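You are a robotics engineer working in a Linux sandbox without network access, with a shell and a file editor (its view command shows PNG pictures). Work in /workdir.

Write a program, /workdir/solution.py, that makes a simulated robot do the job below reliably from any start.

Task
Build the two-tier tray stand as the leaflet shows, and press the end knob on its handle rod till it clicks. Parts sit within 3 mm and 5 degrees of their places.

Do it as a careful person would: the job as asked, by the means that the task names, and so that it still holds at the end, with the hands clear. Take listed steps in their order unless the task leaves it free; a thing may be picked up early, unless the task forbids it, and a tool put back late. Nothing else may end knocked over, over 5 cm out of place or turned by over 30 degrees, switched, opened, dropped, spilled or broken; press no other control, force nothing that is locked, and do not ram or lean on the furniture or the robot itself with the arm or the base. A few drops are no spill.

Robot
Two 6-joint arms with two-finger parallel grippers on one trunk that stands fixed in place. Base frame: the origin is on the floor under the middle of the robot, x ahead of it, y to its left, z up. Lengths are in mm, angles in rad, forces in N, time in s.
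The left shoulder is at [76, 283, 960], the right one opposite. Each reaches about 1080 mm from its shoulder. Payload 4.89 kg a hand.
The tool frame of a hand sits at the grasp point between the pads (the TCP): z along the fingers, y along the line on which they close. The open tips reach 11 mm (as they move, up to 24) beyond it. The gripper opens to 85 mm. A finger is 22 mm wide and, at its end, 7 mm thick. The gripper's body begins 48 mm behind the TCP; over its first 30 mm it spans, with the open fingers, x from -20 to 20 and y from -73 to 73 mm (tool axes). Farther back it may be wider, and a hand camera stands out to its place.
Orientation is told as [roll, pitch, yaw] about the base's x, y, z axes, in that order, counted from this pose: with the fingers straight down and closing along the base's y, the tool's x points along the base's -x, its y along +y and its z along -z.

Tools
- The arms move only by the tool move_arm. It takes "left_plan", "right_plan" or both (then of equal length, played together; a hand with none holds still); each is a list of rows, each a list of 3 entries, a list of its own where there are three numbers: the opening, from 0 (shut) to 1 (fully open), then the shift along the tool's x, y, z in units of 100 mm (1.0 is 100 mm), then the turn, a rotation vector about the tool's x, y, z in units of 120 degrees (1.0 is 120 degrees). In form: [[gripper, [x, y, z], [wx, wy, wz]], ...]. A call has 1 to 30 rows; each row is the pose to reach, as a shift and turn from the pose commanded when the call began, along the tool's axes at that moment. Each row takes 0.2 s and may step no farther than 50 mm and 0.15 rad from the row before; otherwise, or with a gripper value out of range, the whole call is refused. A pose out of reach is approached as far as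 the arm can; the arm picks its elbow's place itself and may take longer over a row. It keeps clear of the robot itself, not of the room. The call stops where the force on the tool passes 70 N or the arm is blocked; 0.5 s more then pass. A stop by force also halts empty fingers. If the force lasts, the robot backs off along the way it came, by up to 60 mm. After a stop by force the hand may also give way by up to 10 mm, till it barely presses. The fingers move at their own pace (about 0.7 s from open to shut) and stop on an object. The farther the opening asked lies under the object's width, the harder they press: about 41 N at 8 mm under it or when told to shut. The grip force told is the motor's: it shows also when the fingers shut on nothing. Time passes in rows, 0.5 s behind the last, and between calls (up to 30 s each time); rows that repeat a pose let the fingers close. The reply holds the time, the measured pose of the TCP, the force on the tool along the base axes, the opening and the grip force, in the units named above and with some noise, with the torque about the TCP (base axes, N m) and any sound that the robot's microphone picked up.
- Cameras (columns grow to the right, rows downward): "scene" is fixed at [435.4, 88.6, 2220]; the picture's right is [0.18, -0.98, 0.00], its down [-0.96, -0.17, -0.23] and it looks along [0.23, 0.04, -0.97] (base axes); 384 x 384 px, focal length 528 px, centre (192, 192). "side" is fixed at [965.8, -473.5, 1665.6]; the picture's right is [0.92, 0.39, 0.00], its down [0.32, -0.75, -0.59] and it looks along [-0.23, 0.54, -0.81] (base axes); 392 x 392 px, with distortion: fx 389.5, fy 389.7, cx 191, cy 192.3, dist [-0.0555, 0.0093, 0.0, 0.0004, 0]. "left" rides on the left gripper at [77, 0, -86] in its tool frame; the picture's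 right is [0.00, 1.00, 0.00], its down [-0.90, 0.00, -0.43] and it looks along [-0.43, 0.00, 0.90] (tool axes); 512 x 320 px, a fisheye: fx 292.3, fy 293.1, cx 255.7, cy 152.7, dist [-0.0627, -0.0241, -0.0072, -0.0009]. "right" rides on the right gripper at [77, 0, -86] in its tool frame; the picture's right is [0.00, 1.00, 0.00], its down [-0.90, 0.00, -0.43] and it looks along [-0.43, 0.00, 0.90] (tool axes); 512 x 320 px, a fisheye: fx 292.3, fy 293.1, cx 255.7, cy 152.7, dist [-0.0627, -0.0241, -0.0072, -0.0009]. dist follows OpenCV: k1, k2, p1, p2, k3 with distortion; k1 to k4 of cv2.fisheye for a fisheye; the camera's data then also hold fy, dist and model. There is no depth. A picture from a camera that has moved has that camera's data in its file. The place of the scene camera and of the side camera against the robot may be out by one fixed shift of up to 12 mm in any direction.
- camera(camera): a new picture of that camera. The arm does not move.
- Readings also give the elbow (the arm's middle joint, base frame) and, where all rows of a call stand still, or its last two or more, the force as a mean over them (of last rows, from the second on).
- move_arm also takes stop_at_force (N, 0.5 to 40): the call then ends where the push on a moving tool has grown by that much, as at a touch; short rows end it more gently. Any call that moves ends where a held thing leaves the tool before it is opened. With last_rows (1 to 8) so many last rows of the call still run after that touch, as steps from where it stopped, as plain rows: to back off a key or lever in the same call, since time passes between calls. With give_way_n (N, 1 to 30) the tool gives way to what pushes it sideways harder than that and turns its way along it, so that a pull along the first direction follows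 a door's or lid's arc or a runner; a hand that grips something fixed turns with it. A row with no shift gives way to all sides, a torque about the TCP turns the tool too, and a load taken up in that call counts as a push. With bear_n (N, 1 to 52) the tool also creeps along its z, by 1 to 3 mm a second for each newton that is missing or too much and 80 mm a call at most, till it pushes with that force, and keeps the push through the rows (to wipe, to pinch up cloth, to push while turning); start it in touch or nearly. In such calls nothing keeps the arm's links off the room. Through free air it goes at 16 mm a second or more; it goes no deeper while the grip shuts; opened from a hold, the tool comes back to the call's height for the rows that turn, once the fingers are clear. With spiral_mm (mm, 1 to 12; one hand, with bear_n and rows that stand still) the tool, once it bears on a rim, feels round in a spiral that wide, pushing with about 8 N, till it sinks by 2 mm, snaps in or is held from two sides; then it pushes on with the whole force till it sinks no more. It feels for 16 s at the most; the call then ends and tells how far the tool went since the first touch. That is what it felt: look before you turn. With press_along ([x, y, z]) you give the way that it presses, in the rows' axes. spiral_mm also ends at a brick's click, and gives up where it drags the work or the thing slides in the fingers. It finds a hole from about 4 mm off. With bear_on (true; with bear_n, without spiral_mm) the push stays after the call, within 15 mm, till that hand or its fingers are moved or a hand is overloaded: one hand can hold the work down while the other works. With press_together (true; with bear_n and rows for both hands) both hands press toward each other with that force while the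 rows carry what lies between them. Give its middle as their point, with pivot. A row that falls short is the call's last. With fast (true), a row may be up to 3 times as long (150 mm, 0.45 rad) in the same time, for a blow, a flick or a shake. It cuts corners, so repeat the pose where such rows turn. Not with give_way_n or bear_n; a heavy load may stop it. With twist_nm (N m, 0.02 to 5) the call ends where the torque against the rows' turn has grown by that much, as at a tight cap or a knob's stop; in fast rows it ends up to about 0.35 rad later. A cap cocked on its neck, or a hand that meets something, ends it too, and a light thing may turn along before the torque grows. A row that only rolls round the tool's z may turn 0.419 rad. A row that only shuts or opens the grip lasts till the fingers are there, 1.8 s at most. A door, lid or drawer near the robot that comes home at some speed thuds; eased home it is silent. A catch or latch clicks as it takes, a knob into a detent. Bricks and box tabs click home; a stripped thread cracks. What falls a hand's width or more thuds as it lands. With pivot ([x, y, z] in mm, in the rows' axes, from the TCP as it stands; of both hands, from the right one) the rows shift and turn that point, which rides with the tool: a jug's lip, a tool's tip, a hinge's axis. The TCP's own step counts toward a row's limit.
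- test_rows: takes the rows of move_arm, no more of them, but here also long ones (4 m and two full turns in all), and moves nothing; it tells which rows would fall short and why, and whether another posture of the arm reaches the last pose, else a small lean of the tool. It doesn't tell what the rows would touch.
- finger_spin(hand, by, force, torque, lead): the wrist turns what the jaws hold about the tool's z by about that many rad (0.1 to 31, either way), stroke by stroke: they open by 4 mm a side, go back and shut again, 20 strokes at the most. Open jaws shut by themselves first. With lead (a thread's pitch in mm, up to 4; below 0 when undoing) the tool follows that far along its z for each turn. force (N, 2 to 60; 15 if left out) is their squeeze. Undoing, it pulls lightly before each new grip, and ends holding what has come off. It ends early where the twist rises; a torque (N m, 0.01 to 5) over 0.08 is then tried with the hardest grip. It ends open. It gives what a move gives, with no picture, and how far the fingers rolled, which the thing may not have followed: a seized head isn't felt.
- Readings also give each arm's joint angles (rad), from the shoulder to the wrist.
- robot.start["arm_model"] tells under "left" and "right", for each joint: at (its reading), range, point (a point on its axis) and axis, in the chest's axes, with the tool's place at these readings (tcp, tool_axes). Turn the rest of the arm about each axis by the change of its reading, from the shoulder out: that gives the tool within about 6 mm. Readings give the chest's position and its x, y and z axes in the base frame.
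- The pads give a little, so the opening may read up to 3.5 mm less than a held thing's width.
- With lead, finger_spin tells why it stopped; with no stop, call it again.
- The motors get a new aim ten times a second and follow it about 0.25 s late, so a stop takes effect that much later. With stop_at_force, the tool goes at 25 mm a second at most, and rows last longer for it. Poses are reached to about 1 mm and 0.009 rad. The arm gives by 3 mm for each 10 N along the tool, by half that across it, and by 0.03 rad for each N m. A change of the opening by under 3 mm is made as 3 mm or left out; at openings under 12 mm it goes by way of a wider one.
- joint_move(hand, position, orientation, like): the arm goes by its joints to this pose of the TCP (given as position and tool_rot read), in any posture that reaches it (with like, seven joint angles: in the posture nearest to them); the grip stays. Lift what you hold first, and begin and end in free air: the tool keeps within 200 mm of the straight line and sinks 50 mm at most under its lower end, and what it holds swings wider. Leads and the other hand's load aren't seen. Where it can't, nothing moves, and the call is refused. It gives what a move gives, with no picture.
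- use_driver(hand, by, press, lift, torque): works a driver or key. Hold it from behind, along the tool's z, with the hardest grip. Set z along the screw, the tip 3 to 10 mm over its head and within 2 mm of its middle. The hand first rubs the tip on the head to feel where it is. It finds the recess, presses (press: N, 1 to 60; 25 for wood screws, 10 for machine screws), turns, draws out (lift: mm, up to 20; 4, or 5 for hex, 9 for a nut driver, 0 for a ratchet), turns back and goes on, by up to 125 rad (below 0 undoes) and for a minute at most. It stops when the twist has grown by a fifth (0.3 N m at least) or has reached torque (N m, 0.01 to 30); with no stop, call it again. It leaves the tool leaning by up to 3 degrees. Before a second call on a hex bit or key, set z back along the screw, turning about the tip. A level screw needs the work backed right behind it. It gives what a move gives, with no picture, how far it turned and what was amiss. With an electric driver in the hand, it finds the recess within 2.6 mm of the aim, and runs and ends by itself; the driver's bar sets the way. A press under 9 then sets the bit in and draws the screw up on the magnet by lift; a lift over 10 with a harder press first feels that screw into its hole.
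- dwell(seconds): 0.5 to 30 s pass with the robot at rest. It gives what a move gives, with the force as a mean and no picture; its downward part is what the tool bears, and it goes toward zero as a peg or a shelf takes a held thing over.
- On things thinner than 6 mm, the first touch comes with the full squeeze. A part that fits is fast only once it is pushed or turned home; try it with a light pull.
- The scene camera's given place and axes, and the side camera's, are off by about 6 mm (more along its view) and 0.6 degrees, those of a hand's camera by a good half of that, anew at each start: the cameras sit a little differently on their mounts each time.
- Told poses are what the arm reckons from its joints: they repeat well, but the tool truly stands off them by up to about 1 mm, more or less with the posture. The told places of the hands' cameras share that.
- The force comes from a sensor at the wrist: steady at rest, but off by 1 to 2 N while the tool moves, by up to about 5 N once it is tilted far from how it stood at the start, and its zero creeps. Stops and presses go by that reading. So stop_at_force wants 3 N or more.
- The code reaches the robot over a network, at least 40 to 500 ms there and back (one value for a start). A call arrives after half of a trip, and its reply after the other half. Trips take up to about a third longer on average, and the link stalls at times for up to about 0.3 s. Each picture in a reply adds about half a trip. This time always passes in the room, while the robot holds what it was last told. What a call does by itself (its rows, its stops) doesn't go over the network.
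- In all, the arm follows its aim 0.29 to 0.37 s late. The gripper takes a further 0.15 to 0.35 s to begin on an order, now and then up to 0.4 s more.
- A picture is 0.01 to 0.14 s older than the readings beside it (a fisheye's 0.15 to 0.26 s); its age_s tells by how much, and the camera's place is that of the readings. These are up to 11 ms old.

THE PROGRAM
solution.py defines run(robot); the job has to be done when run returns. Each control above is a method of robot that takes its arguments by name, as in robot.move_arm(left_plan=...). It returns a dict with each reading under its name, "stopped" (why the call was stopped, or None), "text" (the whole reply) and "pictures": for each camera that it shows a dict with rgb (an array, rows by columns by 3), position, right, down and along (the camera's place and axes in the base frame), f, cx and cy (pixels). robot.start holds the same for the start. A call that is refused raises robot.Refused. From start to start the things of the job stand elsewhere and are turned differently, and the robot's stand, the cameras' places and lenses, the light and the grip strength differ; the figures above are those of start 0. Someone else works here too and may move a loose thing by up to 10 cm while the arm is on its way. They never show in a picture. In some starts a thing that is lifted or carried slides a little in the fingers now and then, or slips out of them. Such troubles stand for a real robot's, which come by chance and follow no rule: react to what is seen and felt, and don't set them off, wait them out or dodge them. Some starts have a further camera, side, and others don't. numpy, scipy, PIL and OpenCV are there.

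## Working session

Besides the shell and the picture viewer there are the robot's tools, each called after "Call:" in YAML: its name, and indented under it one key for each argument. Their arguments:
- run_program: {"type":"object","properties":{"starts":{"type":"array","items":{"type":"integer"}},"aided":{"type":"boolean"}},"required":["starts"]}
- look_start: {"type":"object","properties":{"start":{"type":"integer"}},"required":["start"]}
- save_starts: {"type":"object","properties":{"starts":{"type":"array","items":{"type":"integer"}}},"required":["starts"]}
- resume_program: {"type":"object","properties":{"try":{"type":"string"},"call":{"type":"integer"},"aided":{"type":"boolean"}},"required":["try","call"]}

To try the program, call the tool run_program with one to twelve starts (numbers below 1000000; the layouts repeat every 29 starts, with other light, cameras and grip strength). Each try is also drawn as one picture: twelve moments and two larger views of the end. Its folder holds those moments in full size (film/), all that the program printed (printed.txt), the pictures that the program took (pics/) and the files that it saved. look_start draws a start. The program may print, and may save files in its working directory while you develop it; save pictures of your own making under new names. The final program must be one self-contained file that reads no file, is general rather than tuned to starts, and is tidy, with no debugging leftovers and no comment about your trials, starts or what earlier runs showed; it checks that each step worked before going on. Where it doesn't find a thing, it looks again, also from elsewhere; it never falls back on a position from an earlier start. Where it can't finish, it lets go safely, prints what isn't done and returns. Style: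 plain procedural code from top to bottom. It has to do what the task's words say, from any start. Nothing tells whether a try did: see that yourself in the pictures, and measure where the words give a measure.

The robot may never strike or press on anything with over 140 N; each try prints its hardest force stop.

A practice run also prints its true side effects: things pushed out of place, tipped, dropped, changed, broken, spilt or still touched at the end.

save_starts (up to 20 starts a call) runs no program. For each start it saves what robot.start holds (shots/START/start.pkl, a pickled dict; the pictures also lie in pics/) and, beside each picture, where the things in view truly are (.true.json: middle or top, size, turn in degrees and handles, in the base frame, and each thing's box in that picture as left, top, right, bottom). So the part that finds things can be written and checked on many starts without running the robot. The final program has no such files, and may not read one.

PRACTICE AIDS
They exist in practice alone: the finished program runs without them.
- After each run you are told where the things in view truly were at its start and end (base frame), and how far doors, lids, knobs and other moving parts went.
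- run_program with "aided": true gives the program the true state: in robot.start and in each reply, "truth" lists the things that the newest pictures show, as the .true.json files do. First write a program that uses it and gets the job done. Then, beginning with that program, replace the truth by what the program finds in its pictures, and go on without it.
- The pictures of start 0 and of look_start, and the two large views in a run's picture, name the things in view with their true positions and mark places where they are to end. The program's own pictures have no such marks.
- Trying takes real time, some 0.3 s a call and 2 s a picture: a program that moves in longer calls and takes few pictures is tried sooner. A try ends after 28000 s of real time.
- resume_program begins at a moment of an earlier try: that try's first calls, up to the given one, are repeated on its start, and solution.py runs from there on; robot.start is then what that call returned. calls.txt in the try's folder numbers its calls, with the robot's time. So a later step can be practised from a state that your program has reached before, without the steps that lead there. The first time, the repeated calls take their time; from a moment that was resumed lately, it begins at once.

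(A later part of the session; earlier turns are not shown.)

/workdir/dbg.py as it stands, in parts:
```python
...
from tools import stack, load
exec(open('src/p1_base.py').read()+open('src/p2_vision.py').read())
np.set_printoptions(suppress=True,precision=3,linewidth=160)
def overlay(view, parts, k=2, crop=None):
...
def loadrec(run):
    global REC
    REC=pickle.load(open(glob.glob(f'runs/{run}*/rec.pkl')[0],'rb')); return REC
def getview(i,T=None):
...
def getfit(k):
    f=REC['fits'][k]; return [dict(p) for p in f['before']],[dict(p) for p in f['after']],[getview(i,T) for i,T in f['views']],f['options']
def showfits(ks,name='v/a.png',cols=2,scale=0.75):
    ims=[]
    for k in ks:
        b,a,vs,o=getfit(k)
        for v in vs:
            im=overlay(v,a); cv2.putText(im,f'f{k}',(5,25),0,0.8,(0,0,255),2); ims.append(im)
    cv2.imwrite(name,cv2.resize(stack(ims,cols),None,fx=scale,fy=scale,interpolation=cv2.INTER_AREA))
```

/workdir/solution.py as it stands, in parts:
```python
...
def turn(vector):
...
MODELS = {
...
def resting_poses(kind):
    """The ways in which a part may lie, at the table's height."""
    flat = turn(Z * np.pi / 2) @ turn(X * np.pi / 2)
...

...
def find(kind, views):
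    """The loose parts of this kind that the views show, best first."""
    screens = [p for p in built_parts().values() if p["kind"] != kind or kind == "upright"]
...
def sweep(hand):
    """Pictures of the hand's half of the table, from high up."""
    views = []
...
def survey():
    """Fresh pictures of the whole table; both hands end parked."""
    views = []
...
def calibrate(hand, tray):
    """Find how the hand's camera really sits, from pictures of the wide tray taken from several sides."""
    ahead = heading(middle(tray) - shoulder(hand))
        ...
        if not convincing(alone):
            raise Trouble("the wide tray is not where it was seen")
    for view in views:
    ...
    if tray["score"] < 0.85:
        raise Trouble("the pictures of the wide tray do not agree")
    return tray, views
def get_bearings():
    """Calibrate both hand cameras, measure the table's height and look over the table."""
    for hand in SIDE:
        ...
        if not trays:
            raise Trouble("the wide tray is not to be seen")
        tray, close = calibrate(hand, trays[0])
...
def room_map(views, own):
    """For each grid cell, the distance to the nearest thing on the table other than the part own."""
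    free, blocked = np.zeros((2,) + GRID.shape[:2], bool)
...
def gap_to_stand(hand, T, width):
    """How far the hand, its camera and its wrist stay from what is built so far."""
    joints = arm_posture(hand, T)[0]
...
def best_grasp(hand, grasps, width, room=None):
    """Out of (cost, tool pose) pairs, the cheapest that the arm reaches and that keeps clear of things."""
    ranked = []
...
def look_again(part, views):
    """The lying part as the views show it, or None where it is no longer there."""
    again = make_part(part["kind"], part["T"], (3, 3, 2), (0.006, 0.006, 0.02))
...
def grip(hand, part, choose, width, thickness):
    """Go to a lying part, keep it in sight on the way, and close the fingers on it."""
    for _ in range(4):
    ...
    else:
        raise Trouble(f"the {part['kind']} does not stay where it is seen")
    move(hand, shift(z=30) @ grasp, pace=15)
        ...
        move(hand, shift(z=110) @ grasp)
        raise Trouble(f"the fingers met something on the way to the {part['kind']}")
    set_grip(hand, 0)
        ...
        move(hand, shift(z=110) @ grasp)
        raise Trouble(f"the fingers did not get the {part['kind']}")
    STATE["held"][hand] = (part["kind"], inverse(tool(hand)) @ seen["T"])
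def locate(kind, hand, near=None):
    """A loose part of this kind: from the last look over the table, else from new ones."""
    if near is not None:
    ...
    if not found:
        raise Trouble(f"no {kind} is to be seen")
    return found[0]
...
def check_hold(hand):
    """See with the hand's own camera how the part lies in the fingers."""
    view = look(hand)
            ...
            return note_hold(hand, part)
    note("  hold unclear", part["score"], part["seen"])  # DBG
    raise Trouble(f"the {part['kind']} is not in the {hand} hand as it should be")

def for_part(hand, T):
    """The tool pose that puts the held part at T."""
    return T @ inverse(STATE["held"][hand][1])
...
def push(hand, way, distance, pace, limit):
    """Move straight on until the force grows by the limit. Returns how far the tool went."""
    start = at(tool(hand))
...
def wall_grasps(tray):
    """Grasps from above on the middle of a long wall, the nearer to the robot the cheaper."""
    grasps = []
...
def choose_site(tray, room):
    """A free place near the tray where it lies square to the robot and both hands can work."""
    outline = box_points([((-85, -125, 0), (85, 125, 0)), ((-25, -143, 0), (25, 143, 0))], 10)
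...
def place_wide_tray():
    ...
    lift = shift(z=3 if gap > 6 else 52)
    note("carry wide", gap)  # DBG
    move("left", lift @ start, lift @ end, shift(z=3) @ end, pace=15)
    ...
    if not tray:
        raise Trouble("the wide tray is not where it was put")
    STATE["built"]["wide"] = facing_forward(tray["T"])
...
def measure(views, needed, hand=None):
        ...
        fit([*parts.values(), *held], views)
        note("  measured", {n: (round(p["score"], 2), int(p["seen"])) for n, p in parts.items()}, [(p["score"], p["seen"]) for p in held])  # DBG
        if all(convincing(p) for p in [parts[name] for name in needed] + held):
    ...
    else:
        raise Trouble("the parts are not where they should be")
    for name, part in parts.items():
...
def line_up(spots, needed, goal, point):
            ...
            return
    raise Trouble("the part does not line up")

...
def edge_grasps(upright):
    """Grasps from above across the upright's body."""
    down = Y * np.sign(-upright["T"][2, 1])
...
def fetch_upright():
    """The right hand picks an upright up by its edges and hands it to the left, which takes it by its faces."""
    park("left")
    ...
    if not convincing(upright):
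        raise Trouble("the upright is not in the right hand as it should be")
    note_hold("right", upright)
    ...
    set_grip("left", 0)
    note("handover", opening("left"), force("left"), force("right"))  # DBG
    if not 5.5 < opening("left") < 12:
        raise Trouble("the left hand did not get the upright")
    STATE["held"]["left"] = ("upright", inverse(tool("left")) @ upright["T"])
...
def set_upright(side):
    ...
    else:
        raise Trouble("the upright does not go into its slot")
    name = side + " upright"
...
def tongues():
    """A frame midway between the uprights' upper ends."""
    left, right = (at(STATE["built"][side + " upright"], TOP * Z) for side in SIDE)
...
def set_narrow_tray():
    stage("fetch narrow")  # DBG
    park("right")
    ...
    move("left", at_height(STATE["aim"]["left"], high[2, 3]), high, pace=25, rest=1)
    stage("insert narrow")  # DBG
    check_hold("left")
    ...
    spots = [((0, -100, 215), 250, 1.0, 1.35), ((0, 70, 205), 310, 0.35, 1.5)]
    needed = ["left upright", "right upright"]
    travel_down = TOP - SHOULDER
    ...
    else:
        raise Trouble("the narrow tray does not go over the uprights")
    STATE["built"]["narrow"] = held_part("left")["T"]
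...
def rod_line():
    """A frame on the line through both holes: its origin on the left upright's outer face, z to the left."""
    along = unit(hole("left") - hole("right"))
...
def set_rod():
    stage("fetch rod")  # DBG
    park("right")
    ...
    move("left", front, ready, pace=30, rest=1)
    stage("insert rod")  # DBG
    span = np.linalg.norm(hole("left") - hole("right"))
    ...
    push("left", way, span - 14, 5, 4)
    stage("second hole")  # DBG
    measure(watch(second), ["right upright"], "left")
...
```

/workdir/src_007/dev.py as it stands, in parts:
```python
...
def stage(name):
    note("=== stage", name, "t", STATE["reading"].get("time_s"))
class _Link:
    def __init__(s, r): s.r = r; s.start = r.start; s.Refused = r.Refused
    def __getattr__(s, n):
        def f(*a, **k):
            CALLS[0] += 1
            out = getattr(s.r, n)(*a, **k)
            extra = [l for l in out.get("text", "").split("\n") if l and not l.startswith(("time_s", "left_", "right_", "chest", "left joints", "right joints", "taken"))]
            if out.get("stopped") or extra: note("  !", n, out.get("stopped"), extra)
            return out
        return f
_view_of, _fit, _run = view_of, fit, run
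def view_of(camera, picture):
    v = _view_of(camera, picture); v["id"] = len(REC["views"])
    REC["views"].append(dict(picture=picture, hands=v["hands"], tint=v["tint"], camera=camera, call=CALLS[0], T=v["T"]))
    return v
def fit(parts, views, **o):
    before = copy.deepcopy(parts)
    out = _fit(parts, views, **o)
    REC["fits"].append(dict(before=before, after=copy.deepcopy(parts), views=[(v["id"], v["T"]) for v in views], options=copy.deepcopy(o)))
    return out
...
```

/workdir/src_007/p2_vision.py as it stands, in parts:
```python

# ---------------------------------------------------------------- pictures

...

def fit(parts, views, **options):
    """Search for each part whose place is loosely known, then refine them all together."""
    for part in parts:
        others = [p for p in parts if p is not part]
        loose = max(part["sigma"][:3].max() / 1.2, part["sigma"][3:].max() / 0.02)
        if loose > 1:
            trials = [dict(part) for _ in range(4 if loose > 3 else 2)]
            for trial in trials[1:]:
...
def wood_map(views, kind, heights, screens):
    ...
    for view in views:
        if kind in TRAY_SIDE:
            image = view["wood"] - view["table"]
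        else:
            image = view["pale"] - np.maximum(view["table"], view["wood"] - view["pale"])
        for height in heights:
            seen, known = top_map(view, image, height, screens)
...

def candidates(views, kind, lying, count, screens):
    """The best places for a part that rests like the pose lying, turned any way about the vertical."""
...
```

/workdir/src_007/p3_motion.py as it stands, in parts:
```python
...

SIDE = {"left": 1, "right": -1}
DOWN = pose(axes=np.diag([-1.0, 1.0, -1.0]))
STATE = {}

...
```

View /workdir/v/a.png

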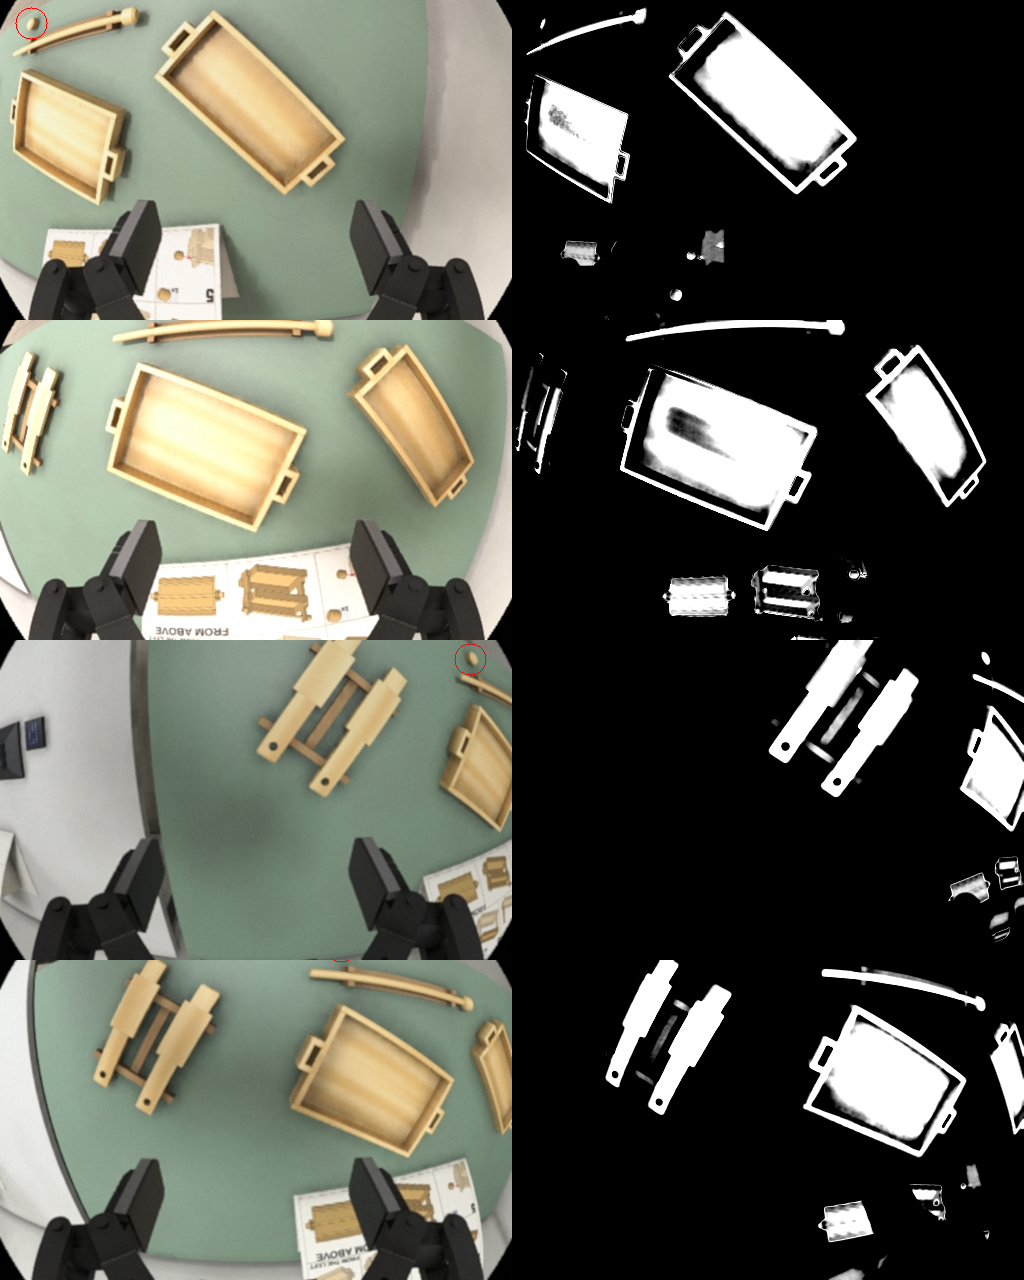

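```bash
cd /workdir && python3 - <<'EOF'
p='src/p2_vision.py'; s=open(p).read()
s=s.replace('''        if kind in TRAY_SIDE:
            image = view["wood"] - view["table"]
        else:
            image = view["pale"] - np.maximum(view["table"], view["wood"] - view["pale"])
''','''        if kind in ("upright", "rod"):
            image = view["pale"] - np.maximum(view["table"], view["wood"] - view["pale"])
        else:
            image = view["wood"] - view["table"]
''')
open(p,'w').write(s)

p='src/p3_motion.py'; s=open(p).read()
s=s.replace('''SIDE = {"left": 1, "right": -1}
''','''SIDE = {"left": 1, "right": -1}
OTHER = {"left": "right", "right": "left"}
''')
open(p,'w').write(s)
EOF
cat > src/p4_job.py <<'EOF'


# ---------------------------------------------------------------- where things are

def resting_poses(kind):
    """The ways in which a part may lie, at the table's height."""
    flat = turn(Z * np.pi / 2) @ turn(X * np.pi / 2)
    poses = {"upright": [shift(z=21) @ flat], "rod": [shift(z=24) @ turn(Y * np.pi / 2)]}.get(kind, [np.eye(4)])
    return [shift(z=STATE["table"]) @ T for T in poses]


def middle(part):
    return at(part["T"], MODELS[part["kind"]]["middle"])


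def seat(name):
    return STATE["stand"] @ SEATS[name]


def placed(name):
    """Where a part of the stand was last seen."""
    return STATE["stand"] @ STATE["built"][name]


def built_parts():
    return [make_part(kind_of(name), placed(name), 1.0, 0.01) for name in STATE["built"]]


def convincing(part):
    least = {"knob": 12, "rod": 40, "upright": 40}.get(part["kind"], 80)
    return part["seen"] > least and part["score"] > (0.45 if part["kind"] == "knob" else 0.66)


def find(kind, views):
    """The loose parts of this kind that the views show, best first."""
    screens = [p for p in built_parts() if p["kind"] != kind or kind == "upright"]
    found = []
    for lying in resting_poses(kind):
        for match, T in candidates(views, kind, lying, 4, screens):
            part = make_part(kind, T, (5, 5, 1 if kind == "knob" else 3), (0.004, 0.004, 0.03))
            fit([part], views, slack=(1.0, 0.003), screens=screens)
            part["merit"] = part["score"] + match
            note("  candidate", kind, middle(part), match, part["score"], part["seen"])  # DBG
            if convincing(part) and not any(np.linalg.norm(middle(part) - middle(p)) < 25 for p in found):
                found.append(part)
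    return sorted(found, key=lambda p: -p["merit"])


def sweep(hand):
    """Pictures of the hand's half of the table, from high up."""
    views = []
    for x, y, tilt in ((720, 390, 0.1), (870, 270, 0.25), (720, 120, 0.1)):
        T = viewpoint(hand, (x, 70 + y * SIDE[hand], STATE["table"]), 440, 0.0, tilt)
        views.append(look_from(hand, at_height(STATE["aim"][hand], max(STATE["aim"][hand][2, 3], T[2, 3] - 40)), T))
    return views


def survey():
    """Fresh pictures of the whole table; both hands end parked."""
    views = []
    for hand in SIDE:
        park(hand)
    for hand in SIDE:
        views += sweep(hand)
        park(hand)
    STATE["views"], STATE["emptied"] = views, []


def calibrate(hand, tray):
    """Find how the hand's camera really sits, from pictures of the wide tray taken from several sides."""
    ahead = heading(middle(tray) - shoulder(hand))
    views = []
    for bearing, tilt, roll in ((0.0, 0.3, 1.2), (0.6, 0.75, 0.0), (-0.6, 0.75, 0.0), (0.0, 0.3, -1.2)):
        views.append(look_from(hand, viewpoint(hand, middle(tray), 300, ahead + bearing, tilt, roll)))
        alone = make_part("wide", tray["T"], 5, 0.012)
        fit([alone], views[-1:])
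        note("calib", hand, alone["score"], at(alone["T"]), turn_of(alone["T"]))  # DBG
        if not convincing(alone):
            raise Trouble("the wide tray is not where it was seen")
    for view in views:
        view["T"] = view["T"] @ inverse(STATE["mount"][hand])
    STATE["mount"][hand] = np.eye(4)
    for reaches_px in ((7.0, 6.0, 4.0, 3.0, 2.0), (3.0, 2.0, 1.5), (2.0, 1.5, 1.2)):
        tray = make_part("wide", level(tray["T"]), 4, (1e-4, 1e-4, 0.02))
        mount = refine([tray], views, slack=(0.4, 0.001), mount_slack=(3.0, 0.007), reaches=reaches_px)
        STATE["mount"][hand] = STATE["mount"][hand] @ mount
        for view in views:
            view["T"] = view["T"] @ mount
    note("mount", hand, at(STATE["mount"][hand]), turn_of(STATE["mount"][hand]), tray["score"], at(tray["T"]), turn_of(tray["T"]))  # DBG
    if tray["score"] < 0.85:
        raise Trouble("the pictures of the wide tray do not agree")
    return tray, views


def level(T):
    """A tray's pose laid level, with x pointing away from the robot."""
    return pose(at(T)) @ turn(Z * wrap(heading(T[:3, 0]), np.pi))


def get_bearings():
    """Calibrate both hand cameras, measure the table's height and look over the table."""
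    for hand in SIDE:
        park(hand)
    views, close_views, heights = [], [], []
    for hand in SIDE:
        own = sweep(hand)
        before = STATE["mount"][hand]
        trays = find("wide", own) or find("wide", [look("scene")])
        if not trays:
            raise Trouble("the wide tray is not to be seen")
        tray, close = calibrate(hand, trays[0])
        for view in own:
            view["T"] = view["T"] @ inverse(before) @ STATE["mount"][hand]
        views += own
        close_views += close
        heights.append(tray["T"][2, 3])
        park(hand)
    STATE.update(views=views, close_views=close_views, table=np.mean(heights), stand=level(tray["T"]))


def room_map(views, own):
    """For each grid cell, the distance to the nearest thing on the table other than the part own."""
    free, blocked = np.zeros((2,) + GRID.shape[:2], bool)
    for view in views:
        seen, known = top_map(view, view["table"], STATE["table"] + 1, [own])
        free |= seen > 0.5
        blocked |= known
    beside = np.ones(GRID.shape[:2], np.uint8)
    for box in MODELS[own["kind"]]["boxes"]:
        corners = at(own["T"], np.stack(np.meshgrid(*np.transpose(box)), -1).reshape(-1, 3))
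        cv2.fillConvexPoly(beside, cv2.convexHull(cells_of(corners)[:, ::-1].astype(np.int32)), 0)
    beside = cv2.distanceTransform(beside, cv2.DIST_L2, 3) * CELL
    free |= (beside < 9) | ((beside < 30) & ~blocked)
    free = cv2.morphologyEx(free.astype(np.uint8), cv2.MORPH_CLOSE, np.ones((3, 3), np.uint8))
    return cv2.distanceTransform(free, cv2.DIST_L2, 5) * CELL


def cells_of(points):
    return np.clip(np.round((points[..., :2] - GRID[0, 0]) / CELL), 0, np.array(GRID.shape[:2]) - 1).astype(int)


def room_at(room, points):
    return room[tuple(np.moveaxis(cells_of(points), -1, 0))]


def box_points(boxes, step):
    return np.vstack([np.stack(np.meshgrid(*[np.linspace(a, b, 2 + int(abs(b - a) / step)) for a, b in zip(*box)]), -1).reshape(-1, 3)
                      for box in boxes])


def gap_to_stand(hand, T, width):
    """How far the hand, its camera and its wrist stay from what is built so far."""
    joints = arm_posture(hand, T)[0]
    links = np.vstack([np.linspace(a, b, 8) for a, b in zip(joints, joints[1:])])
    own = at(T, box_points(hand_boxes(width), 14))
    points = np.vstack([own, links, at(T @ STATE["camera"][hand])])
    radius = np.r_[np.zeros(len(own)), np.full(len(links), 55), 32]
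    gap = 1000.0
    for part in built_parts():
        local = at(inverse(part["T"]), points)
        for box in MODELS[part["kind"]]["boxes"]:
            outside = np.maximum(np.maximum(np.min(box, 0) - local, local - np.max(box, 0)), 0)
            gap = min(gap, (np.linalg.norm(outside, axis=1) - radius).min())
    return gap


# ---------------------------------------------------------------- picking up

def best_grasp(hand, grasps, width, room=None):
    """Out of (cost, tool pose) pairs, the cheapest that the arm reaches and that keeps clear of things."""
    best, least = None, 50.0
    for cost, T in sorted(grasps, key=lambda pair: pair[0]):
        if cost < least and reaches(hand, T, shift(z=100) @ T):
            gap = min(gap_to_stand(hand, shift(z=z) @ T, width) for z in (0, 50, 100, 170))
            if room is not None:
                points = at(T, box_points(hand_boxes(width), 8))
                gap = min(gap, 2 * room_at(room, points[points[:, 2] < STATE["table"] + 40]).min() + 4)
            cost += max(0, 30 - gap) / 10 + 100 * (gap < 5)
            if cost < least:
                best, least = T, cost
    note("  grasp", hand, least, None if best is None else [at(best), best[:3, 2], best[:3, 0]])  # DBG
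    if best is None:
        raise Trouble(f"the {hand} hand cannot get at the part")
    return best


def look_again(part, views):
    """The lying part as the views show it, or None where it is no longer there."""
    again = make_part(part["kind"], part["T"], (3, 3, 0.5 if part["kind"] == "knob" else 2), (0.006, 0.006, 0.02))
    fit([again], views, screens=built_parts())
    note("  again", part["kind"], middle(again), again["score"], again["seen"])  # DBG
    return again if convincing(again) else None


def grip(hand, part, choose, width, thickness):
    """Go to a lying part, keep it in sight on the way, and close the fingers on it."""
    for _ in range(4):
        grasp = choose(part)
        STATE["grip"][hand] = 70
        travel(hand, shift(z=110) @ grasp, STATE["table"] + (290 if len(STATE["built"]) > 1 else 150), rest=1)
        views = [look(hand)]
        seen = look_again(part, views)
        if seen:
            grasp = seen["T"] @ inverse(part["T"]) @ grasp if part["kind"] != "knob" else pose(middle(seen) - middle(part)) @ grasp
            part = seen
            STATE["grip"][hand] = width
            views.append(look_from(hand, shift(z=45) @ grasp))
            seen = look_again(part, views[1:]) and look_again(part, views)
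        if seen:
            grasp = seen["T"] @ inverse(part["T"]) @ grasp if part["kind"] != "knob" else pose(middle(seen) - middle(part)) @ grasp
            break
        move(hand, shift(z=200) @ grasp)
        part = locate(part["kind"], hand, middle(part))
    else:
        raise Trouble(f"the {part['kind']} does not stay where it is seen")
    move(hand, shift(z=30) @ grasp, pace=15)
    if try_move(hand, grasp, pace=5, stop_at_force=8) and np.linalg.norm(at(tool(hand)) - at(grasp)) > 2.5:
        move(hand, shift(z=110) @ grasp)
        raise Trouble(f"the fingers met something on the way to the {part['kind']}")
    set_grip(hand, 0)
    note("gripped", part["kind"], opening(hand), force(hand), at(inverse(grasp) @ tool(hand)))  # DBG
    if not thickness - 4.5 < opening(hand) < thickness + 2:
        set_grip(hand, width)
        move(hand, shift(z=110) @ grasp)
        raise Trouble(f"the fingers did not get the {part['kind']}")
    STATE["held"][hand] = (part["kind"], inverse(tool(hand)) @ seen["T"])


def locate(kind, hand, near=None):
    """A loose part of this kind: from the last look over the table, else from new ones."""
    if near is not None:
        ahead = heading(near - shoulder(hand))
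        T = viewpoint(hand, near, 400, ahead, 0.25)
        STATE["grip"][hand] = 85
        found = find(kind, [look_from(hand, at_height(STATE["aim"][hand], max(STATE["aim"][hand][2, 3], T[2, 3])), T)])
    else:
        found = find(kind, STATE["views"]) if STATE["views"] else []
        found = [p for p in found if all(np.linalg.norm(middle(p) - q) > 30 for q in STATE["emptied"])]
    if not found:
        survey()
        found = find(kind, STATE["views"])
    if not found:
        raise Trouble(f"no {kind} is to be seen")
    return found[0]


def held_part(hand, spread=2.0, twist=0.03):
    kind, in_hand = STATE["held"][hand]
    return make_part(kind, tool(hand) @ in_hand, spread, twist, at(tool(hand)))


def note_hold(hand, part):
    note("  in hand", hand, part["kind"], "change", at(inverse(tool(hand)) @ part["T"], part["pivot"]),  # DBG
         turn_of(inverse(tool(hand)) @ part["T"] @ inverse(STATE["held"][hand][1])), part["score"], part["seen"])  # DBG
    STATE["held"][hand] = (part["kind"], inverse(tool(hand)) @ part["T"])


def check_hold(hand):
    """See with the hand's own camera how the part lies in the fingers."""
    view = look(hand)
    for spread, twist in ((1.5, 0.02), (5.0, 0.1)):
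        part = held_part(hand, spread, twist)
        fit([part], [view], screens=built_parts())
        if convincing(part):
            return note_hold(hand, part)
    note("  hold unclear", part["score"], part["seen"])  # DBG
    raise Trouble(f"the {part['kind']} is not in the {hand} hand as it should be")


def for_part(hand, T):
    """The tool pose that puts the held part at T."""
    return T @ inverse(STATE["held"][hand][1])


def spun(T, tool_in_part, pointing):
    """The pose T turned about its own z so that the tool that holds it points most nearly a given way."""
    local = at(inverse(pose(axes=T[:3, :3])), pointing)
    return T @ turn(Z * (heading(local) - heading(tool_in_part[:3, 2])))


def let_go(hand, width, back):
    set_grip(hand, width)
    STATE["held"].pop(hand, None)
    move(hand, STATE["aim"][hand] @ shift(z=-back), pace=15)


def push(hand, way, distance, pace, limit):
    """Move straight on until the force grows by the limit. Returns how far the tool went."""
    start = at(tool(hand))
    stopped = try_move(hand, pose(distance * way) @ STATE["aim"][hand], pace=pace, stop_at_force=limit)
    note("  push", hand, distance, "went", at(tool(hand)) - start, force(hand), stopped)  # DBG
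    return (at(tool(hand)) - start) @ way


# ---------------------------------------------------------------- step 1: the wide tray

def wall_grasps(tray):
    """Grasps from above on the middle of a long wall, the nearer to the robot the cheaper."""
    grasps = []
    for side in (-1, 1):
        for camera in (-1, 1):
            T = tray["T"] @ tool_pose((side * (TRAY_SIDE[tray["kind"]] - TRAY_WALL / 2), 0, TRAY_HEIGHT - 1), -Z, camera * X)
            grasps.append((at(T, (40, 0, 0))[0] / 100, T))
    return grasps


def choose_site(tray, room):
    """A free place near the tray where it lies square to the robot and both hands can work."""
    outline = box_points([((-85, -125, 0), (85, 125, 0)), ((-25, -143, 0), (25, 143, 0))], 10)
    sites = [shift(x, y, tray["T"][2, 3]) @ turn(Z * yaw) for x in range(790, 960, 10) for y in range(0, 240, 10)
             for yaw in (-0.2, -0.1, 0.0, 0.1, 0.2)]

    def cost(T):
        gap = room_at(room, at(T, outline)).min()
        return (((T[0, 3] - 840) / 50) ** 2 + ((T[1, 3] - 100) / 70) ** 2 + (heading(T[:3, 0]) / 0.1) ** 2
                + (max(0, 30 - gap) / 12) ** 2 + 100 * (gap < 7))

    site = min(sites, key=cost)
    note("site", at(site), heading(site[:3, 0]), cost(site), "now", cost(tray["T"]))  # DBG
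    return site if cost(site) < cost(tray["T"]) - 1.5 else None, outline


def place_wide_tray():
    stage("wide")  # DBG
    tray = make_part("wide", STATE["stand"], 2, 0.01)
    room = room_map(STATE["views"] + STATE["close_views"], tray)
    keep("room", room)  # DBG
    site, outline = choose_site(tray, room)

    def ends_at(part, grasp):
        return site @ inverse(level(part["T"])) @ grasp

    def choose(part):
        return best_grasp("left", [(c, T) for c, T in wall_grasps(part) if reaches("left", ends_at(part, T))], 32)

    if site is not None:
        grip("left", tray, choose, 32, TRAY_WALL)
        start = STATE["aim"]["left"]
        end = ends_at(held_part("left"), tool("left"))
        end = at_height(tool_pose(at(end), -Z, end[:3, 1] * (1, 1, 0)), start[2, 3])
        gap = min(room_at(room, at(T @ STATE["held"]["left"][1], outline)).min() for T in path("left", start, end, 10))
        lift = shift(z=3 if gap > 6 else 52)
        note("carry wide", gap)  # DBG
        move("left", lift @ start, lift @ end, shift(z=3) @ end, pace=15)
        push("left", -Z, 4, 1.5, 6)
        tray = held_part("left")
        let_go("left", 32, 110)
        tray = look_again(tray, [look_from("left", viewpoint("left", middle(tray), 300, 0.0, 0.4))])
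        if not tray:
            raise Trouble("the wide tray is not where it was put")
    STATE["stand"] = level(tray["T"])
    STATE["built"]["wide"] = SEATS["wide"]


# ---------------------------------------------------------------- lining up under the other hand's eye

def watch(hand, spots):
    """The hand's pictures from spots given in the stand's frame: target, distance, bearing, tilt."""
    stand, poses = STATE["stand"], []
    for target, distance, bearing, tilt in spots:
        for further in range(0, 200, 15):
            T = viewpoint(hand, at(stand, target), distance + further, heading(stand[:3, 0]) + bearing, tilt)
            if gap_to_stand(hand, T, 85) > 25:
                break
        poses.append(T)
    poses.sort(key=lambda T: np.linalg.norm(at(T) - at(tool(hand))))
    STATE["grip"][hand] = 85
    views = []
    for T in poses:
        start = STATE["aim"][hand]
        for back in (0, 40, 80, 120):
            way = [start, start @ shift(z=-back), T @ shift(z=-back), T]
            if min(gap_to_stand(hand, S, 85) for S in path(hand, way[1], way[2], 30)) > 20:
                break
        views.append(look_from(hand, *(way[1:] if back else [T])))
    return views


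def measure(views, loose=None):
    """Fit the stand and one part that is not yet in it to the views; note where the stand's parts are."""
    MODELS["stand"] = stand_model(STATE["built"])
    for doubt in (1.0, 3.5):
        stand = make_part("stand", at_height(level(STATE["stand"]), STATE["table"]), (1.5 * doubt, 1.5 * doubt, 1.0),
                          (0.002, 0.002, 0.008 * doubt))
        others = [dict(loose, sigma=loose["sigma"] * doubt)] if loose else []
        fit([stand, *others], views, slack=(0.7, 0.003), screens=[p for p in built_parts() if p["kind"] == "rod"])
        note("  measured", at(stand["T"]), heading(stand["T"][:3, 0]) * 100, [(p["score"], p["seen"]) for p in [stand, *others]])  # DBG
        if all(convincing(p) for p in [stand, *others]):
            break
    else:
        raise Trouble("the parts are not where they should be")
    STATE["stand"] = stand["T"]
    parts = {}
    for name in STATE["built"]:
        spread, twist = {"wide": (0.05, 1e-4), "upright": ((0.3, 0.3, 0.2), (0.006, 0.002, 0.01)),
                         "narrow": ((0.6, 0.6, 0.2), 0.003), "rod": ((0.6, 2.0, 0.4), 0.003)}[kind_of(name)]
        T = placed(name) if name == "rod" else seat(name)
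        parts[name] = make_part(kind_of(name), T, spread, twist, None if name == "rod" else at(T))
    fit([*parts.values(), *others], views, slack=(0.7, 0.003), reaches=(2.0, 1.5, 1.2), search=False)
    STATE["built"] = {name: inverse(stand["T"]) @ part["T"] for name, part in parts.items()}
    note("    parts", {n: (p["score"], int(p["seen"]), at(inverse(seat(n)) @ p["T"], 200 * Z * (p["kind"] == "upright")) - 200 * Z * (p["kind"] == "upright")) for n, p in parts.items()})  # DBG
    return others[0] if loose else None


def measure_held(hand, spots):
    note_hold(hand, measure(watch(OTHER[hand], spots) + [look(hand)], held_part(hand, 1.5, 0.02)))


def line_up(hand, spots, goal):
    """Bring the part in the hand to goal(), judged by pictures of it and the stand together."""
    for _ in range(4):
        measure_held(hand, spots)
        now, target = held_part(hand)["T"], goal()
        note("  line up", at(target) - at(now), turn_of(target @ inverse(now)))  # DBG
        settle(hand, for_part(hand, target), at(target))
        note("  settled", at(target) - at(held_part(hand)["T"]), turn_of(target @ inverse(held_part(hand)["T"])))  # DBG
        if np.linalg.norm(at(target) - at(now)) < 3 and np.linalg.norm(turn_of(target @ inverse(now))) < 0.03:
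            return
    raise Trouble("the part does not line up")


def check_seat(name, T, views):
    """Count the part as built once the views show it at its seat."""
    part = measure(views, make_part(kind_of(name), T, 1.5, 0.01))
    centre = MODELS[part["kind"]]["middle"]
    miss = inverse(seat(name)) @ part["T"]
    note("seated", name, at(miss, centre) - centre, turn_of(miss))  # DBG
    if np.linalg.norm(at(miss, centre) - centre) > 2.8 or np.linalg.norm(turn_of(miss)[:2]) > 0.07:
        raise Trouble(f"the {name} does not sit in its place")
    STATE["built"][name] = inverse(STATE["stand"]) @ part["T"]


# ---------------------------------------------------------------- step 2: the uprights

def edge_grasps(upright):
    """Grasps from above across the upright's body."""
    down = Y * np.sign(-upright["T"][2, 1])
    place = 70 * Z + down * (7 - finger_reach(46))
    return [(0, upright["T"] @ tool_pose(place, down, np.cross(down, -Z)))]


def fetch_upright():
    """The right hand picks an upright up by its edges and hands it to the left, which takes it by its faces."""
    park("left")
    upright = locate("upright", "right")
    grip("right", upright, lambda part: best_grasp("right", edge_grasps(part), 60), 60, 46)
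    STATE["emptied"].append(middle(held_part("right")))
    in_hand = STATE["held"]["right"][1]
    STATE["held"]["right"] = ("upright", in_hand if in_hand[2, 1] > 0 else in_hand @ turn(Z * np.pi))
    move("right", shift(z=80) @ STATE["aim"]["right"], pace=20)
    meeting = shift(760, min(STATE["stand"][1, 3] - 290, -150), STATE["table"] + 75) @ turn(-X * np.pi / 4)
    move("right", for_part("right", meeting), pace=30, rest=1)
    check_hold("right")
    move("right", for_part("right", meeting), pace=20)
    by_faces = tool_pose((-8, 0, 120), X - Z, Y)
    STATE["grip"]["left"] = 40
    ready = held_part("right")["T"] @ by_faces @ shift(z=-55)
    view = look_from("left", at_height(ready @ shift(z=-90), STATE["table"] + 300), ready @ shift(z=-90), ready)
    upright = held_part("right")
    fit([upright], [view])
    if not convincing(upright):
        raise Trouble("the upright is not in the right hand as it should be")
    note_hold("right", upright)
    move("left", upright["T"] @ by_faces @ shift(z=-45), upright["T"] @ by_faces, pace=12)
    set_grip("left", 0)
    note("handover", opening("left"), force("left"), force("right"))  # DBG
    if not 5.5 < opening("left") < 12:
        raise Trouble("the left hand did not get the upright")
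    STATE["held"]["left"] = ("upright", inverse(tool("left")) @ upright["T"])
    let_go("right", 66, 60)
    move("right", shift(-40, -80, 100) @ STATE["aim"]["right"])


def set_upright(name):
    stage("fetch " + name)  # DBG
    if "left" not in STATE["held"]:
        fetch_upright()
    stage("insert " + name)  # DBG
    over = shift(z=FOOT + 9)
    ready = for_part("left", shift(z=25) @ over @ seat(name))
    move("left", shift(z=30) @ STATE["aim"]["left"], shift(x=-40) @ ready, ready, for_part("left", shift(z=6) @ over @ seat(name)), pace=30, rest=1)
    spots = [(at(SEATS[name], 56 * Z), 260, 1.3, 1.0)]
    for _ in range(5):
        line_up("left", spots, lambda: over @ seat(name))
        depth = push("left", -Z, 17, 1.5, 5) - 9
        if depth > 5:
            depth += push("left", -Z, FOOT + 1.5 - depth, 2.5, 10)
        if depth > FOOT - 1.5:
            break
        move("left", shift(z=max(depth, 0) + 9) @ STATE["aim"]["left"], pace=5)
    else:
        raise Trouble("the upright does not go into its slot")
    let_go("left", 40, 70)
    check_seat(name, seat(name), watch("right", spots) + [look("left")])


# ---------------------------------------------------------------- step 3: the narrow tray

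def tongues():
    """A frame midway between the uprights' upper ends."""
    left, right = (at(placed(side + " upright"), TOP * Z) for side in SIDE)
    along = unit((left - right) * (1, 1, 0))
    return pose((left + right) / 2, np.column_stack([np.cross(along, Z), along, Z]))


def set_narrow_tray(name):
    stage("fetch narrow")  # DBG
    park("right")

    def nearer_wall(part, grasp):
        return part["T"] if at(inverse(part["T"]) @ grasp)[0] < 0 else part["T"] @ turn(Z * np.pi)

    def choose(part):
        over = shift(z=30) @ tongues()
        return best_grasp("left", [(c, T) for c, T in wall_grasps(part) if reaches("left", over @ inverse(nearer_wall(part, T)) @ T)], 32)

    if "left" not in STATE["held"]:
        park("left")
        grip("left", locate("narrow", "left"), choose, 32, TRAY_WALL)
        STATE["held"]["left"] = ("narrow", inverse(tool("left")) @ nearer_wall(held_part("left"), tool("left")))
    high = for_part("left", shift(z=30) @ tongues())
    move("left", at_height(STATE["aim"]["left"], high[2, 3]), high, pace=25, rest=1)
    stage("insert narrow")  # DBG
    check_hold("left")
    move("left", for_part("left", shift(z=14) @ tongues()), pace=10)
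    spots = [((0, -100, 215), 250, 1.0, 1.35), ((0, 70, 205), 310, 0.35, 1.5)]
    travel_down = TOP - SHOULDER
    for _ in range(5):
        line_up("left", spots, lambda: shift(z=8) @ tongues())
        depth = push("left", -Z, 16, 1.2, 4) - 8
        if depth > 5:
            depth += push("left", -Z, travel_down + 1.5 - depth, 4, 8)
        if depth > travel_down - 2:
            break
        move("left", shift(z=max(depth, 0) + 8) @ STATE["aim"]["left"], pace=5)
    else:
        raise Trouble("the narrow tray does not go over the uprights")
    let_go("left", 32, 130)
    check_seat(name, seat(name), watch("right", [((0, 0, 130), 330, 0.5, 1.15)]) + [look("left")])


# ---------------------------------------------------------------- step 4: the rod

ROD_TOOL = unit((0.56, 0, -0.83))              # the way the left tool points while it pushes the rod


def hole(side):
    return at(placed(side + " upright"), HOLE * Z)


def rod_line():
    """A frame on the line through both holes: its origin on the left upright's outer face, z to the left."""
    along = unit(hole("left") - hole("right"))
    return pose(hole("left") + 5 * along) @ swing(Z, along)


def head_grasps(rod):
    """Grasps across the rod's head, from above or leaning to a side."""
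    grasps = []
    for lean in (0.0, -0.25, 0.25, -0.5, 0.5):
        for camera in (1, -1):
            T = tool_pose((-13, 0, SHAFT + 14.5), X, -camera * Y)
            grasp = spun(rod["T"], T, -Z) @ turn(Z * lean) @ T
            if reaches("left", *(spun(rod_line() @ shift(z=z), T, ROD_TOOL) @ T for z in (30, -SHAFT))):
                grasps.append((abs(lean) + (camera < 0), grasp))
    return grasps


def rod_goal(beyond):
    """The held rod on the line through the holes, its tip so far beyond the left upright's outer face."""
    return spun(rod_line() @ shift(z=-beyond), inverse(STATE["held"]["left"][1]), ROD_TOOL)


def rod_depth():
    """How far the held rod's tip is beyond the left upright's outer face."""
    return -at(inverse(rod_line()) @ held_part("left")["T"])[2]


def thread(side):
    """Bring the rod's tip a little way into the hole of the upright on this side."""
    face = 0.0 if side == "left" else 2 * SLOT
    target = (0, SLOT * SIDE[side] + 25, 206)
    spots = [(target, 230, 0.2 * SIDE[side], 1.3), (target, 230, 0.2 * SIDE[side], 0.55)]
    for _ in range(5):
        line_up("left", spots, lambda: rod_goal(face - 7))
        way = -rod_line()[:3, 2]
        push("left", way, 15, 1.5, 4)
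        measure_held("left", spots[:1])
        note("threaded", side, rod_depth() - face, at(inverse(placed(side + " upright")) @ held_part("left")["T"]))  # DBG
        if rod_depth() - face > 5:
            return
        move("left", pose(-15 * way) @ STATE["aim"]["left"], pace=4)
    raise Trouble(f"the rod does not go into the {side} upright's hole")


def set_rod(name):
    stage("fetch rod")  # DBG
    park("right")
    if "left" not in STATE["held"]:
        park("left")
        grip("left", locate("rod", "left"), lambda part: best_grasp("left", head_grasps(part), 42), 42, 26)
        move("left", shift(z=40) @ STATE["aim"]["left"], pace=15)
    travel("left", for_part("left", rod_goal(-25)), STATE["table"] + 275, pace=30, rest=1)
    stage("insert rod")  # DBG
    thread("left")
    push("left", -held_part("left")["T"][:3, 2], 2 * SLOT - 10 - rod_depth(), 5, 6)
    stage("second hole")  # DBG
    thread("right")
    push("left", -rod_line()[:3, 2], SHAFT - rod_depth(), 1.5, 5)
    let_go("left", 44, 70)
    check_seat(name, seat(name), watch("right", [((0, -SLOT + 30, 190), 240, 0.3, 1.0)]) + [look("left")])


# ---------------------------------------------------------------- step 5: the knob

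KNOB_TOOL = unit((0.35, 0, -0.94))             # the side from which the right tool holds the knob


def knob_grasps(knob):
    """Grasps across the knob that leave its bore free and keep the fingers off the table."""
    grasps = []
    for slant in (0.68, 0.5, 0.9, 1.2, np.pi / 2):
        pointing = np.array([np.sin(slant), 0, -np.cos(slant)])
        tip = np.array([10 * np.sin(slant), 0, 3 + 11 * np.sin(slant)])
        T = tool_pose(tip - finger_reach(26) * pointing, pointing, Y)
        for angle in np.arange(24) * np.pi / 12:
            grasp = knob["T"] @ turn(Z * angle) @ T
            if grasp[2, 2] < -0.55 and at(grasp, box_points(hand_boxes(26), 100))[:, 2].min() > STATE["table"] + 1:
                grasps.append((2 * abs(slant - 0.68) + 0.2 * abs(wrap(heading(grasp[:3, 0]) + np.pi / 2)), grasp))
    return grasps


def rod_tip():
    """A frame at the rod's tip, z pointing on to the right."""
    return placed("rod") @ turn(X * np.pi)


def knob_goal(gap):
    return spun(rod_tip() @ shift(z=gap), inverse(STATE["held"]["right"][1]), KNOB_TOOL)


def fetch_knob():
    for hand in SIDE:
        park(hand)
    grip("right", locate("knob", "right"), lambda part: best_grasp("right", knob_grasps(part), 42), 42, 26)
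    move("right", shift(z=40) @ STATE["aim"]["right"], pace=15)


def back_rod():
    """Put the left hand's shut fingers behind the rod's head."""
    fingers = tool_pose((-11, 0, ROD + 11), X, -Y)
    T = spun(placed("rod"), fingers, ROD_TOOL) @ fingers
    STATE["grip"]["left"] = 0
    away = STATE["aim"]["left"] @ shift(z=-60)
    move("left", away, T @ shift(40, 0, -110), T @ shift(x=25))
    move("left", T, pace=6, rest=1)


def press_knob():
    way = -rod_tip()[:3, 2]
    gap = at(inverse(rod_tip()) @ held_part("right")["T"])[2]
    push("right", way, gap - 3, 5, 6)
    for step in range(16):
        play({"right": [pose(1.5 * way) @ STATE["aim"]["right"]] * 2, "left": [STATE["aim"]["left"]] * 2})
        note("press", step, at(inverse(rod_tip()) @ held_part("right")["T"]), force("right"), force("left"), at(tool("left")))  # DBG
        if "click" in STATE["reading"]["text"] or force("right") @ way < -30:
            break


def set_knob(name):
    stage("fetch knob")  # DBG
    if "right" not in STATE["held"]:
        fetch_knob()
    travel("right", for_part("right", knob_goal(40)), STATE["table"] + 290, pace=30, rest=1)
    stage("press knob")  # DBG
    target = (0, -SLOT - 35, 206)
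    move("right", for_part("right", knob_goal(24)), pace=10, rest=1)
    line_up("right", [(target, 220, -0.6, 1.35), (target, 220, -0.6, 0.75)], lambda: knob_goal(24))
    back_rod()
    stage("backed")  # DBG
    look("left"), look("right")  # DBG
    press_knob()
    look("left"), look("right")  # DBG
    let_go("right", 44, 60)
    move("left", STATE["aim"]["left"] @ shift(x=20), STATE["aim"]["left"] @ shift(20, 0, -70), pace=15)
    check_seat(name, seat(name), watch("right", [((0, -SLOT - 10, 190), 230, 0.4, 1.1)]))
    for hand in SIDE:
        park(hand)


STEPS = [("left upright", set_upright), ("right upright", set_upright), ("narrow", set_narrow_tray),
         ("rod", set_rod), ("knob", set_knob)]


def wake(robot):
    STATE.update(robot=robot, reading=robot.start, table=740.0, tint={}, grip={hand: 85.0 for hand in SIDE},
                 mount={hand: np.eye(4) for hand in SIDE}, stand=None, built={}, held={}, views=[], emptied=[])
    STATE["aim"] = {hand: tool(hand) for hand in SIDE}
    STATE["camera"] = {hand: inverse(tool(hand)) @ view_of(hand, robot.start["pictures"][hand])["T"] for hand in SIDE}


def run(robot):
    wake(robot)
    if STATE["stand"] is None:
        get_bearings()
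    if "wide" not in STATE["built"]:
        place_wide_tray()
    for name, step in STEPS:
        if name not in STATE["built"]:
            step(name)
    stage("end")  # DBG
EOF
python3 - <<'EOF'
p='/workdir/src/p2_vision.py'; s=open(p).read()
s=s.replace('def fit(parts, views, **options):','def fit(parts, views, search=True, **options):')
s=s.replace('''        if loose > 1:
            trials''','''        if search and loose > 1:
            trials''')
s=s.replace('''        others = [p for p in parts if p is not part]
''','''        others = [p for p in parts if p is not part] + list(options.get("screens", ()))
''')
open(p,'w').write(s)
p='/workdir/src/dev.py'; s=open(p).read()
s=s.replace('''    note("=== stage", name, "t", STATE["reading"].get("time_s"))
''','''    note("=== stage", name, "t", STATE["reading"].get("time_s"))
    cp = {k: copy.deepcopy(v) for k, v in STATE.items() if k not in ("robot", "reading", "views", "close_views")}
    for k in ("views", "close_views"):
        cp[k] = [dict(REC["views"][v["id"]], T=v["T"]) for v in STATE.get(k, [])]
    REC["stages"].setdefault(name, (CALLS[0], cp))
RESUME = None
_wake = wake
def wake(robot):
    if RESUME is None: return _wake(robot)
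    import base64, zlib
    CALLS[0], cp = pickle.loads(zlib.decompress(base64.b64decode(RESUME)))
    STATE.update(cp, robot=robot, reading=robot.start)
    for k in ("views", "close_views"):
        STATE[k] = []
        for r in cp[k]:
            v = make_view(r["picture"], np.eye(4), r["hands"], r["tint"]); v["T"] = r["T"]; v["id"] = len(REC["views"])
            REC["views"].append(r); STATE[k].append(v)
    if "left_position" not in robot.start: STATE["reading"] = robot.dwell(seconds=0.5)
''')
s=s.replace('''options=copy.deepcopy(o)))''','''options=copy.deepcopy(o), built=list(STATE["built"])))''')
open(p,'w').write(s)
p='/workdir/dbg.py'; s=open(p).read()
s=s.replace('''    f=REC['fits'][k]; return''','''    f=REC['fits'][k]
    if f.get('built'): MODELS['stand']=stand_model(f['built'])
    return''')
s=s.replace('''        for v in vs:
            im=overlay(v,a);''','''        for v in vs:
            w=dict(v); sc=o.get('screens',[])
            tight=[dict(p,guess=p['T'],sigma=np.r_[[1e-3]*3,[1e-6]*3]) for p in a]
            w['T']=v['T']@refine(tight,[v],slack=(1e-3,1e-6),mount_slack=(0.7,0.003),screens=sc)
            im=overlay(w,a);''')
open(p,'w').write(s)
EOF
cat > build.py <<'EOF'
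import sys, pickle, glob, base64, zlib
s=''.join(open(f'/workdir/src/{n}.py').read() for n in ('p1_base','p2_vision','p3_motion','p4_job'))
if 'final' in sys.argv: s=''.join(l for l in s.splitlines(True) if not l.rstrip().endswith('# DBG'))
else: s+=open('/workdir/src/dev.py').read()
if 'resume' in sys.argv:
    d=glob.glob(f'/workdir/runs/{sys.argv[2]}*')[0]
    cp=pickle.load(open(d+'/rec.pkl','rb'))['stages'][sys.argv[3]]
    s=s.replace('RESUME = None','RESUME = %r'%base64.b64encode(zlib.compress(pickle.dumps(cp))).decode())
    print(d,'call',cp[0])
compile(s,'solution.py','exec')
open('/workdir/solution.py','w').write(s)
EOF
python3 build.py && python3 - <<'EOF'
exec(''.join(open(f'/workdir/src/{n}.py').read() for n in ('p1_base','p2_vision','p3_motion','p4_job')))
np.set_printoptions(suppress=True,precision=2)
note=print
STATE.update(table=740.,stand=shift(840,100,740),built={k:SEATS[k] for k in list(SEATS)[:4]},held={})
cam=pose((77,0,-86),np.column_stack([(0,1,0),(-0.9,0,-0.43),(-0.43,0,0.9)])); STATE['camera']={'left':cam,'right':cam}
rod=make_part('rod',shift(681,4.5,764)@swing(Z,Y),1,0.01)
g=best_grasp('left',head_grasps(rod),42); STATE['held']['left']=('rod',inverse(g)@rod['T'])
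for b in (-25,0,285):
    T=for_part('left',rod_goal(b)); print(at(T),T[:3,2],T[:3,0],reaches('left',T),gap_to_stand('left',T,26))
STATE['built']['rod']=SEATS['rod']
for p in ((631,56),(755,294),(723,217),(951,-100),(700,-469)):
    knob=make_part('knob',shift(*p,740),1,0.01)
    try: g=best_grasp('right',knob_grasps(knob),42)
    except Trouble as e: print(p,e); continue
    STATE['held']['right']=('knob',inverse(g)@knob['T'])
    for b in (40,-13):
        T=for_part('right',knob_goal(b)); print('  ',at(T),T[:3,2],T[:3,0],reaches('right',T),gap_to_stand('right',T,26), at(T@cam))
fingers = tool_pose((-11, 0, ROD + 11), X, -Y)
T = spun(placed("rod"), fingers, ROD_TOOL) @ fingers; print(at(T),T[:3,2],T[:3,0],reaches('left',T),gap_to_stand('left',T,0))
for hand,spots in (('right',[((0,SLOT+25,206),230,.2,1.3),((0,SLOT+25,206),230,.2,.55),((0,-SLOT+25,206),230,-.2,1.3),((0,-SLOT+25,206),230,-.2,.55)]),('left',[((0,-SLOT-35,206),220,-.6,1.35),((0,-SLOT-35,206),220,-.6,.75)])):
    for t,d,b,ti in spots:
        T=viewpoint(hand,at(STATE['stand'],t),d,b,ti); print(hand,at(T),at(T@cam)-at(STATE['stand'],t),reaches(hand,T),gap_to_stand(hand,T,85))
EOF
```

```text
  grasp left 0.0 [array([681., 304., 777.]), array([ 0.,  0., -1.]), array([0., 1., 0.])]
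[832.73 560.   956.78] [ 0.56  0.   -0.83] [0. 1. 0.] True 291.5409405677651
[832.73 535.   956.78] [ 0.56  0.   -0.83] [0. 1. 0.] True 267.1069449250518
[832.73 250.   956.78] [ 0.56  0.   -0.83] [0. 1. 0.] True 0.49999999880361656
  grasp right 0.0 [array([631.  ,  47.55, 768.14]), array([ 0.  ,  0.63, -0.78]), array([-0.  , -0.78, -0.63])]
   [ 837.05 -117.64  953.92] [ 0.22  0.78 -0.59] [-0.27  0.63  0.73] True 44.851123115114866 [ 797.29 -136.09 1060.7 ]
   [837.05 -64.64 953.92] [ 0.22  0.78 -0.59] [-0.27  0.63  0.73] True 3.9999999999579714 [ 797.29  -83.09 1060.7 ]
  grasp right 0.8808523193114216 [array([744.48, 294.  , 766.18]), array([ 0.78,  0.  , -0.62]), array([-0.62,  0.  , -0.78])]
   [ 836.33 -115.68  955.86] [ 0.27  0.62 -0.73] [-0.22  0.78  0.58] True 44.90073873736794 [ 796.12 -108.83 1063.85]
   [836.33 -62.68 955.86] [ 0.27  0.62 -0.73] [-0.22  0.78  0.58] True 3.999999999949125 [ 796.12  -55.83 1063.85]
  grasp right 1.489659116885583 [array([714.55, 217.  , 768.14]), array([ 0.63,  0.  , -0.78]), array([-0.78,  0.  , -0.63])]
   [ 837.05 -117.64  953.92] [ 0.22  0.78 -0.59] [-0.27  0.63  0.73] True 44.85112311511495 [ 797.29 -136.09 1060.7 ]
   [837.05 -64.64 953.92] [ 0.22  0.78 -0.59] [-0.27  0.63  0.73] True 3.9999999999580353 [ 797.29  -83.09 1060.7 ]
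  grasp right 0.05235987755982992 [array([ 948.81, -108.16,  768.14]), array([ 0.16,  0.61, -0.78]), array([-0.2 , -0.75, -0.63])]
   [ 837.05 -117.64  953.92] [ 0.22  0.78 -0.59] [-0.27  0.63  0.73] True 44.85112311511485 [ 797.29 -136.09 1060.7 ]
   [837.05 -64.64 953.92] [ 0.22  0.78 -0.59] [-0.27  0.63  0.73] True 3.9999999999579643 [ 797.29  -83.09 1060.7 ]
  grasp right 0.0 [array([ 700.  , -477.45,  768.14]), array([ 0.  ,  0.63, -0.78]), array([-0.  , -0.78, -0.63])]
   [ 837.05 -117.64  953.92] [ 0.22  0.78 -0.59] [-0.27  0.63  0.73] True 44.85112311511482 [ 797.29 -136.09 1060.7 ]
   [837.05 -64.64 953.92] [ 0.22  0.78 -0.59] [-0.27  0.63  0.73] True 3.9999999999579003 [ 797.29  -83.09 1060.7 ]
[833.85 270.5  955.12] [ 0.56  0.   -0.83] [0. 1. 0.] True 1.0000000000280806
right [ 734.13  234.04 1026.29] [-217.2   -44.03   61.52] True 98.1505018485851
right [ 724.09  232.   1107.92] [-224.92  -45.59  191.66] True 163.95541014225265
right [ 734.13   15.96 1026.29] [-217.2    44.03   61.52] True 106.07639392542008
right [ 816.18   -0.67 1078.38] [-117.82   23.88  196.08] True 104.26845052638234
left [ 755.7    -7.83 1018.6 ] [-177.17  121.21   48.18] True 70.53392994006067
left [ 804.26  -41.05 1063.59] [-123.77   84.67  160.97] True 87.85965634052421
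```

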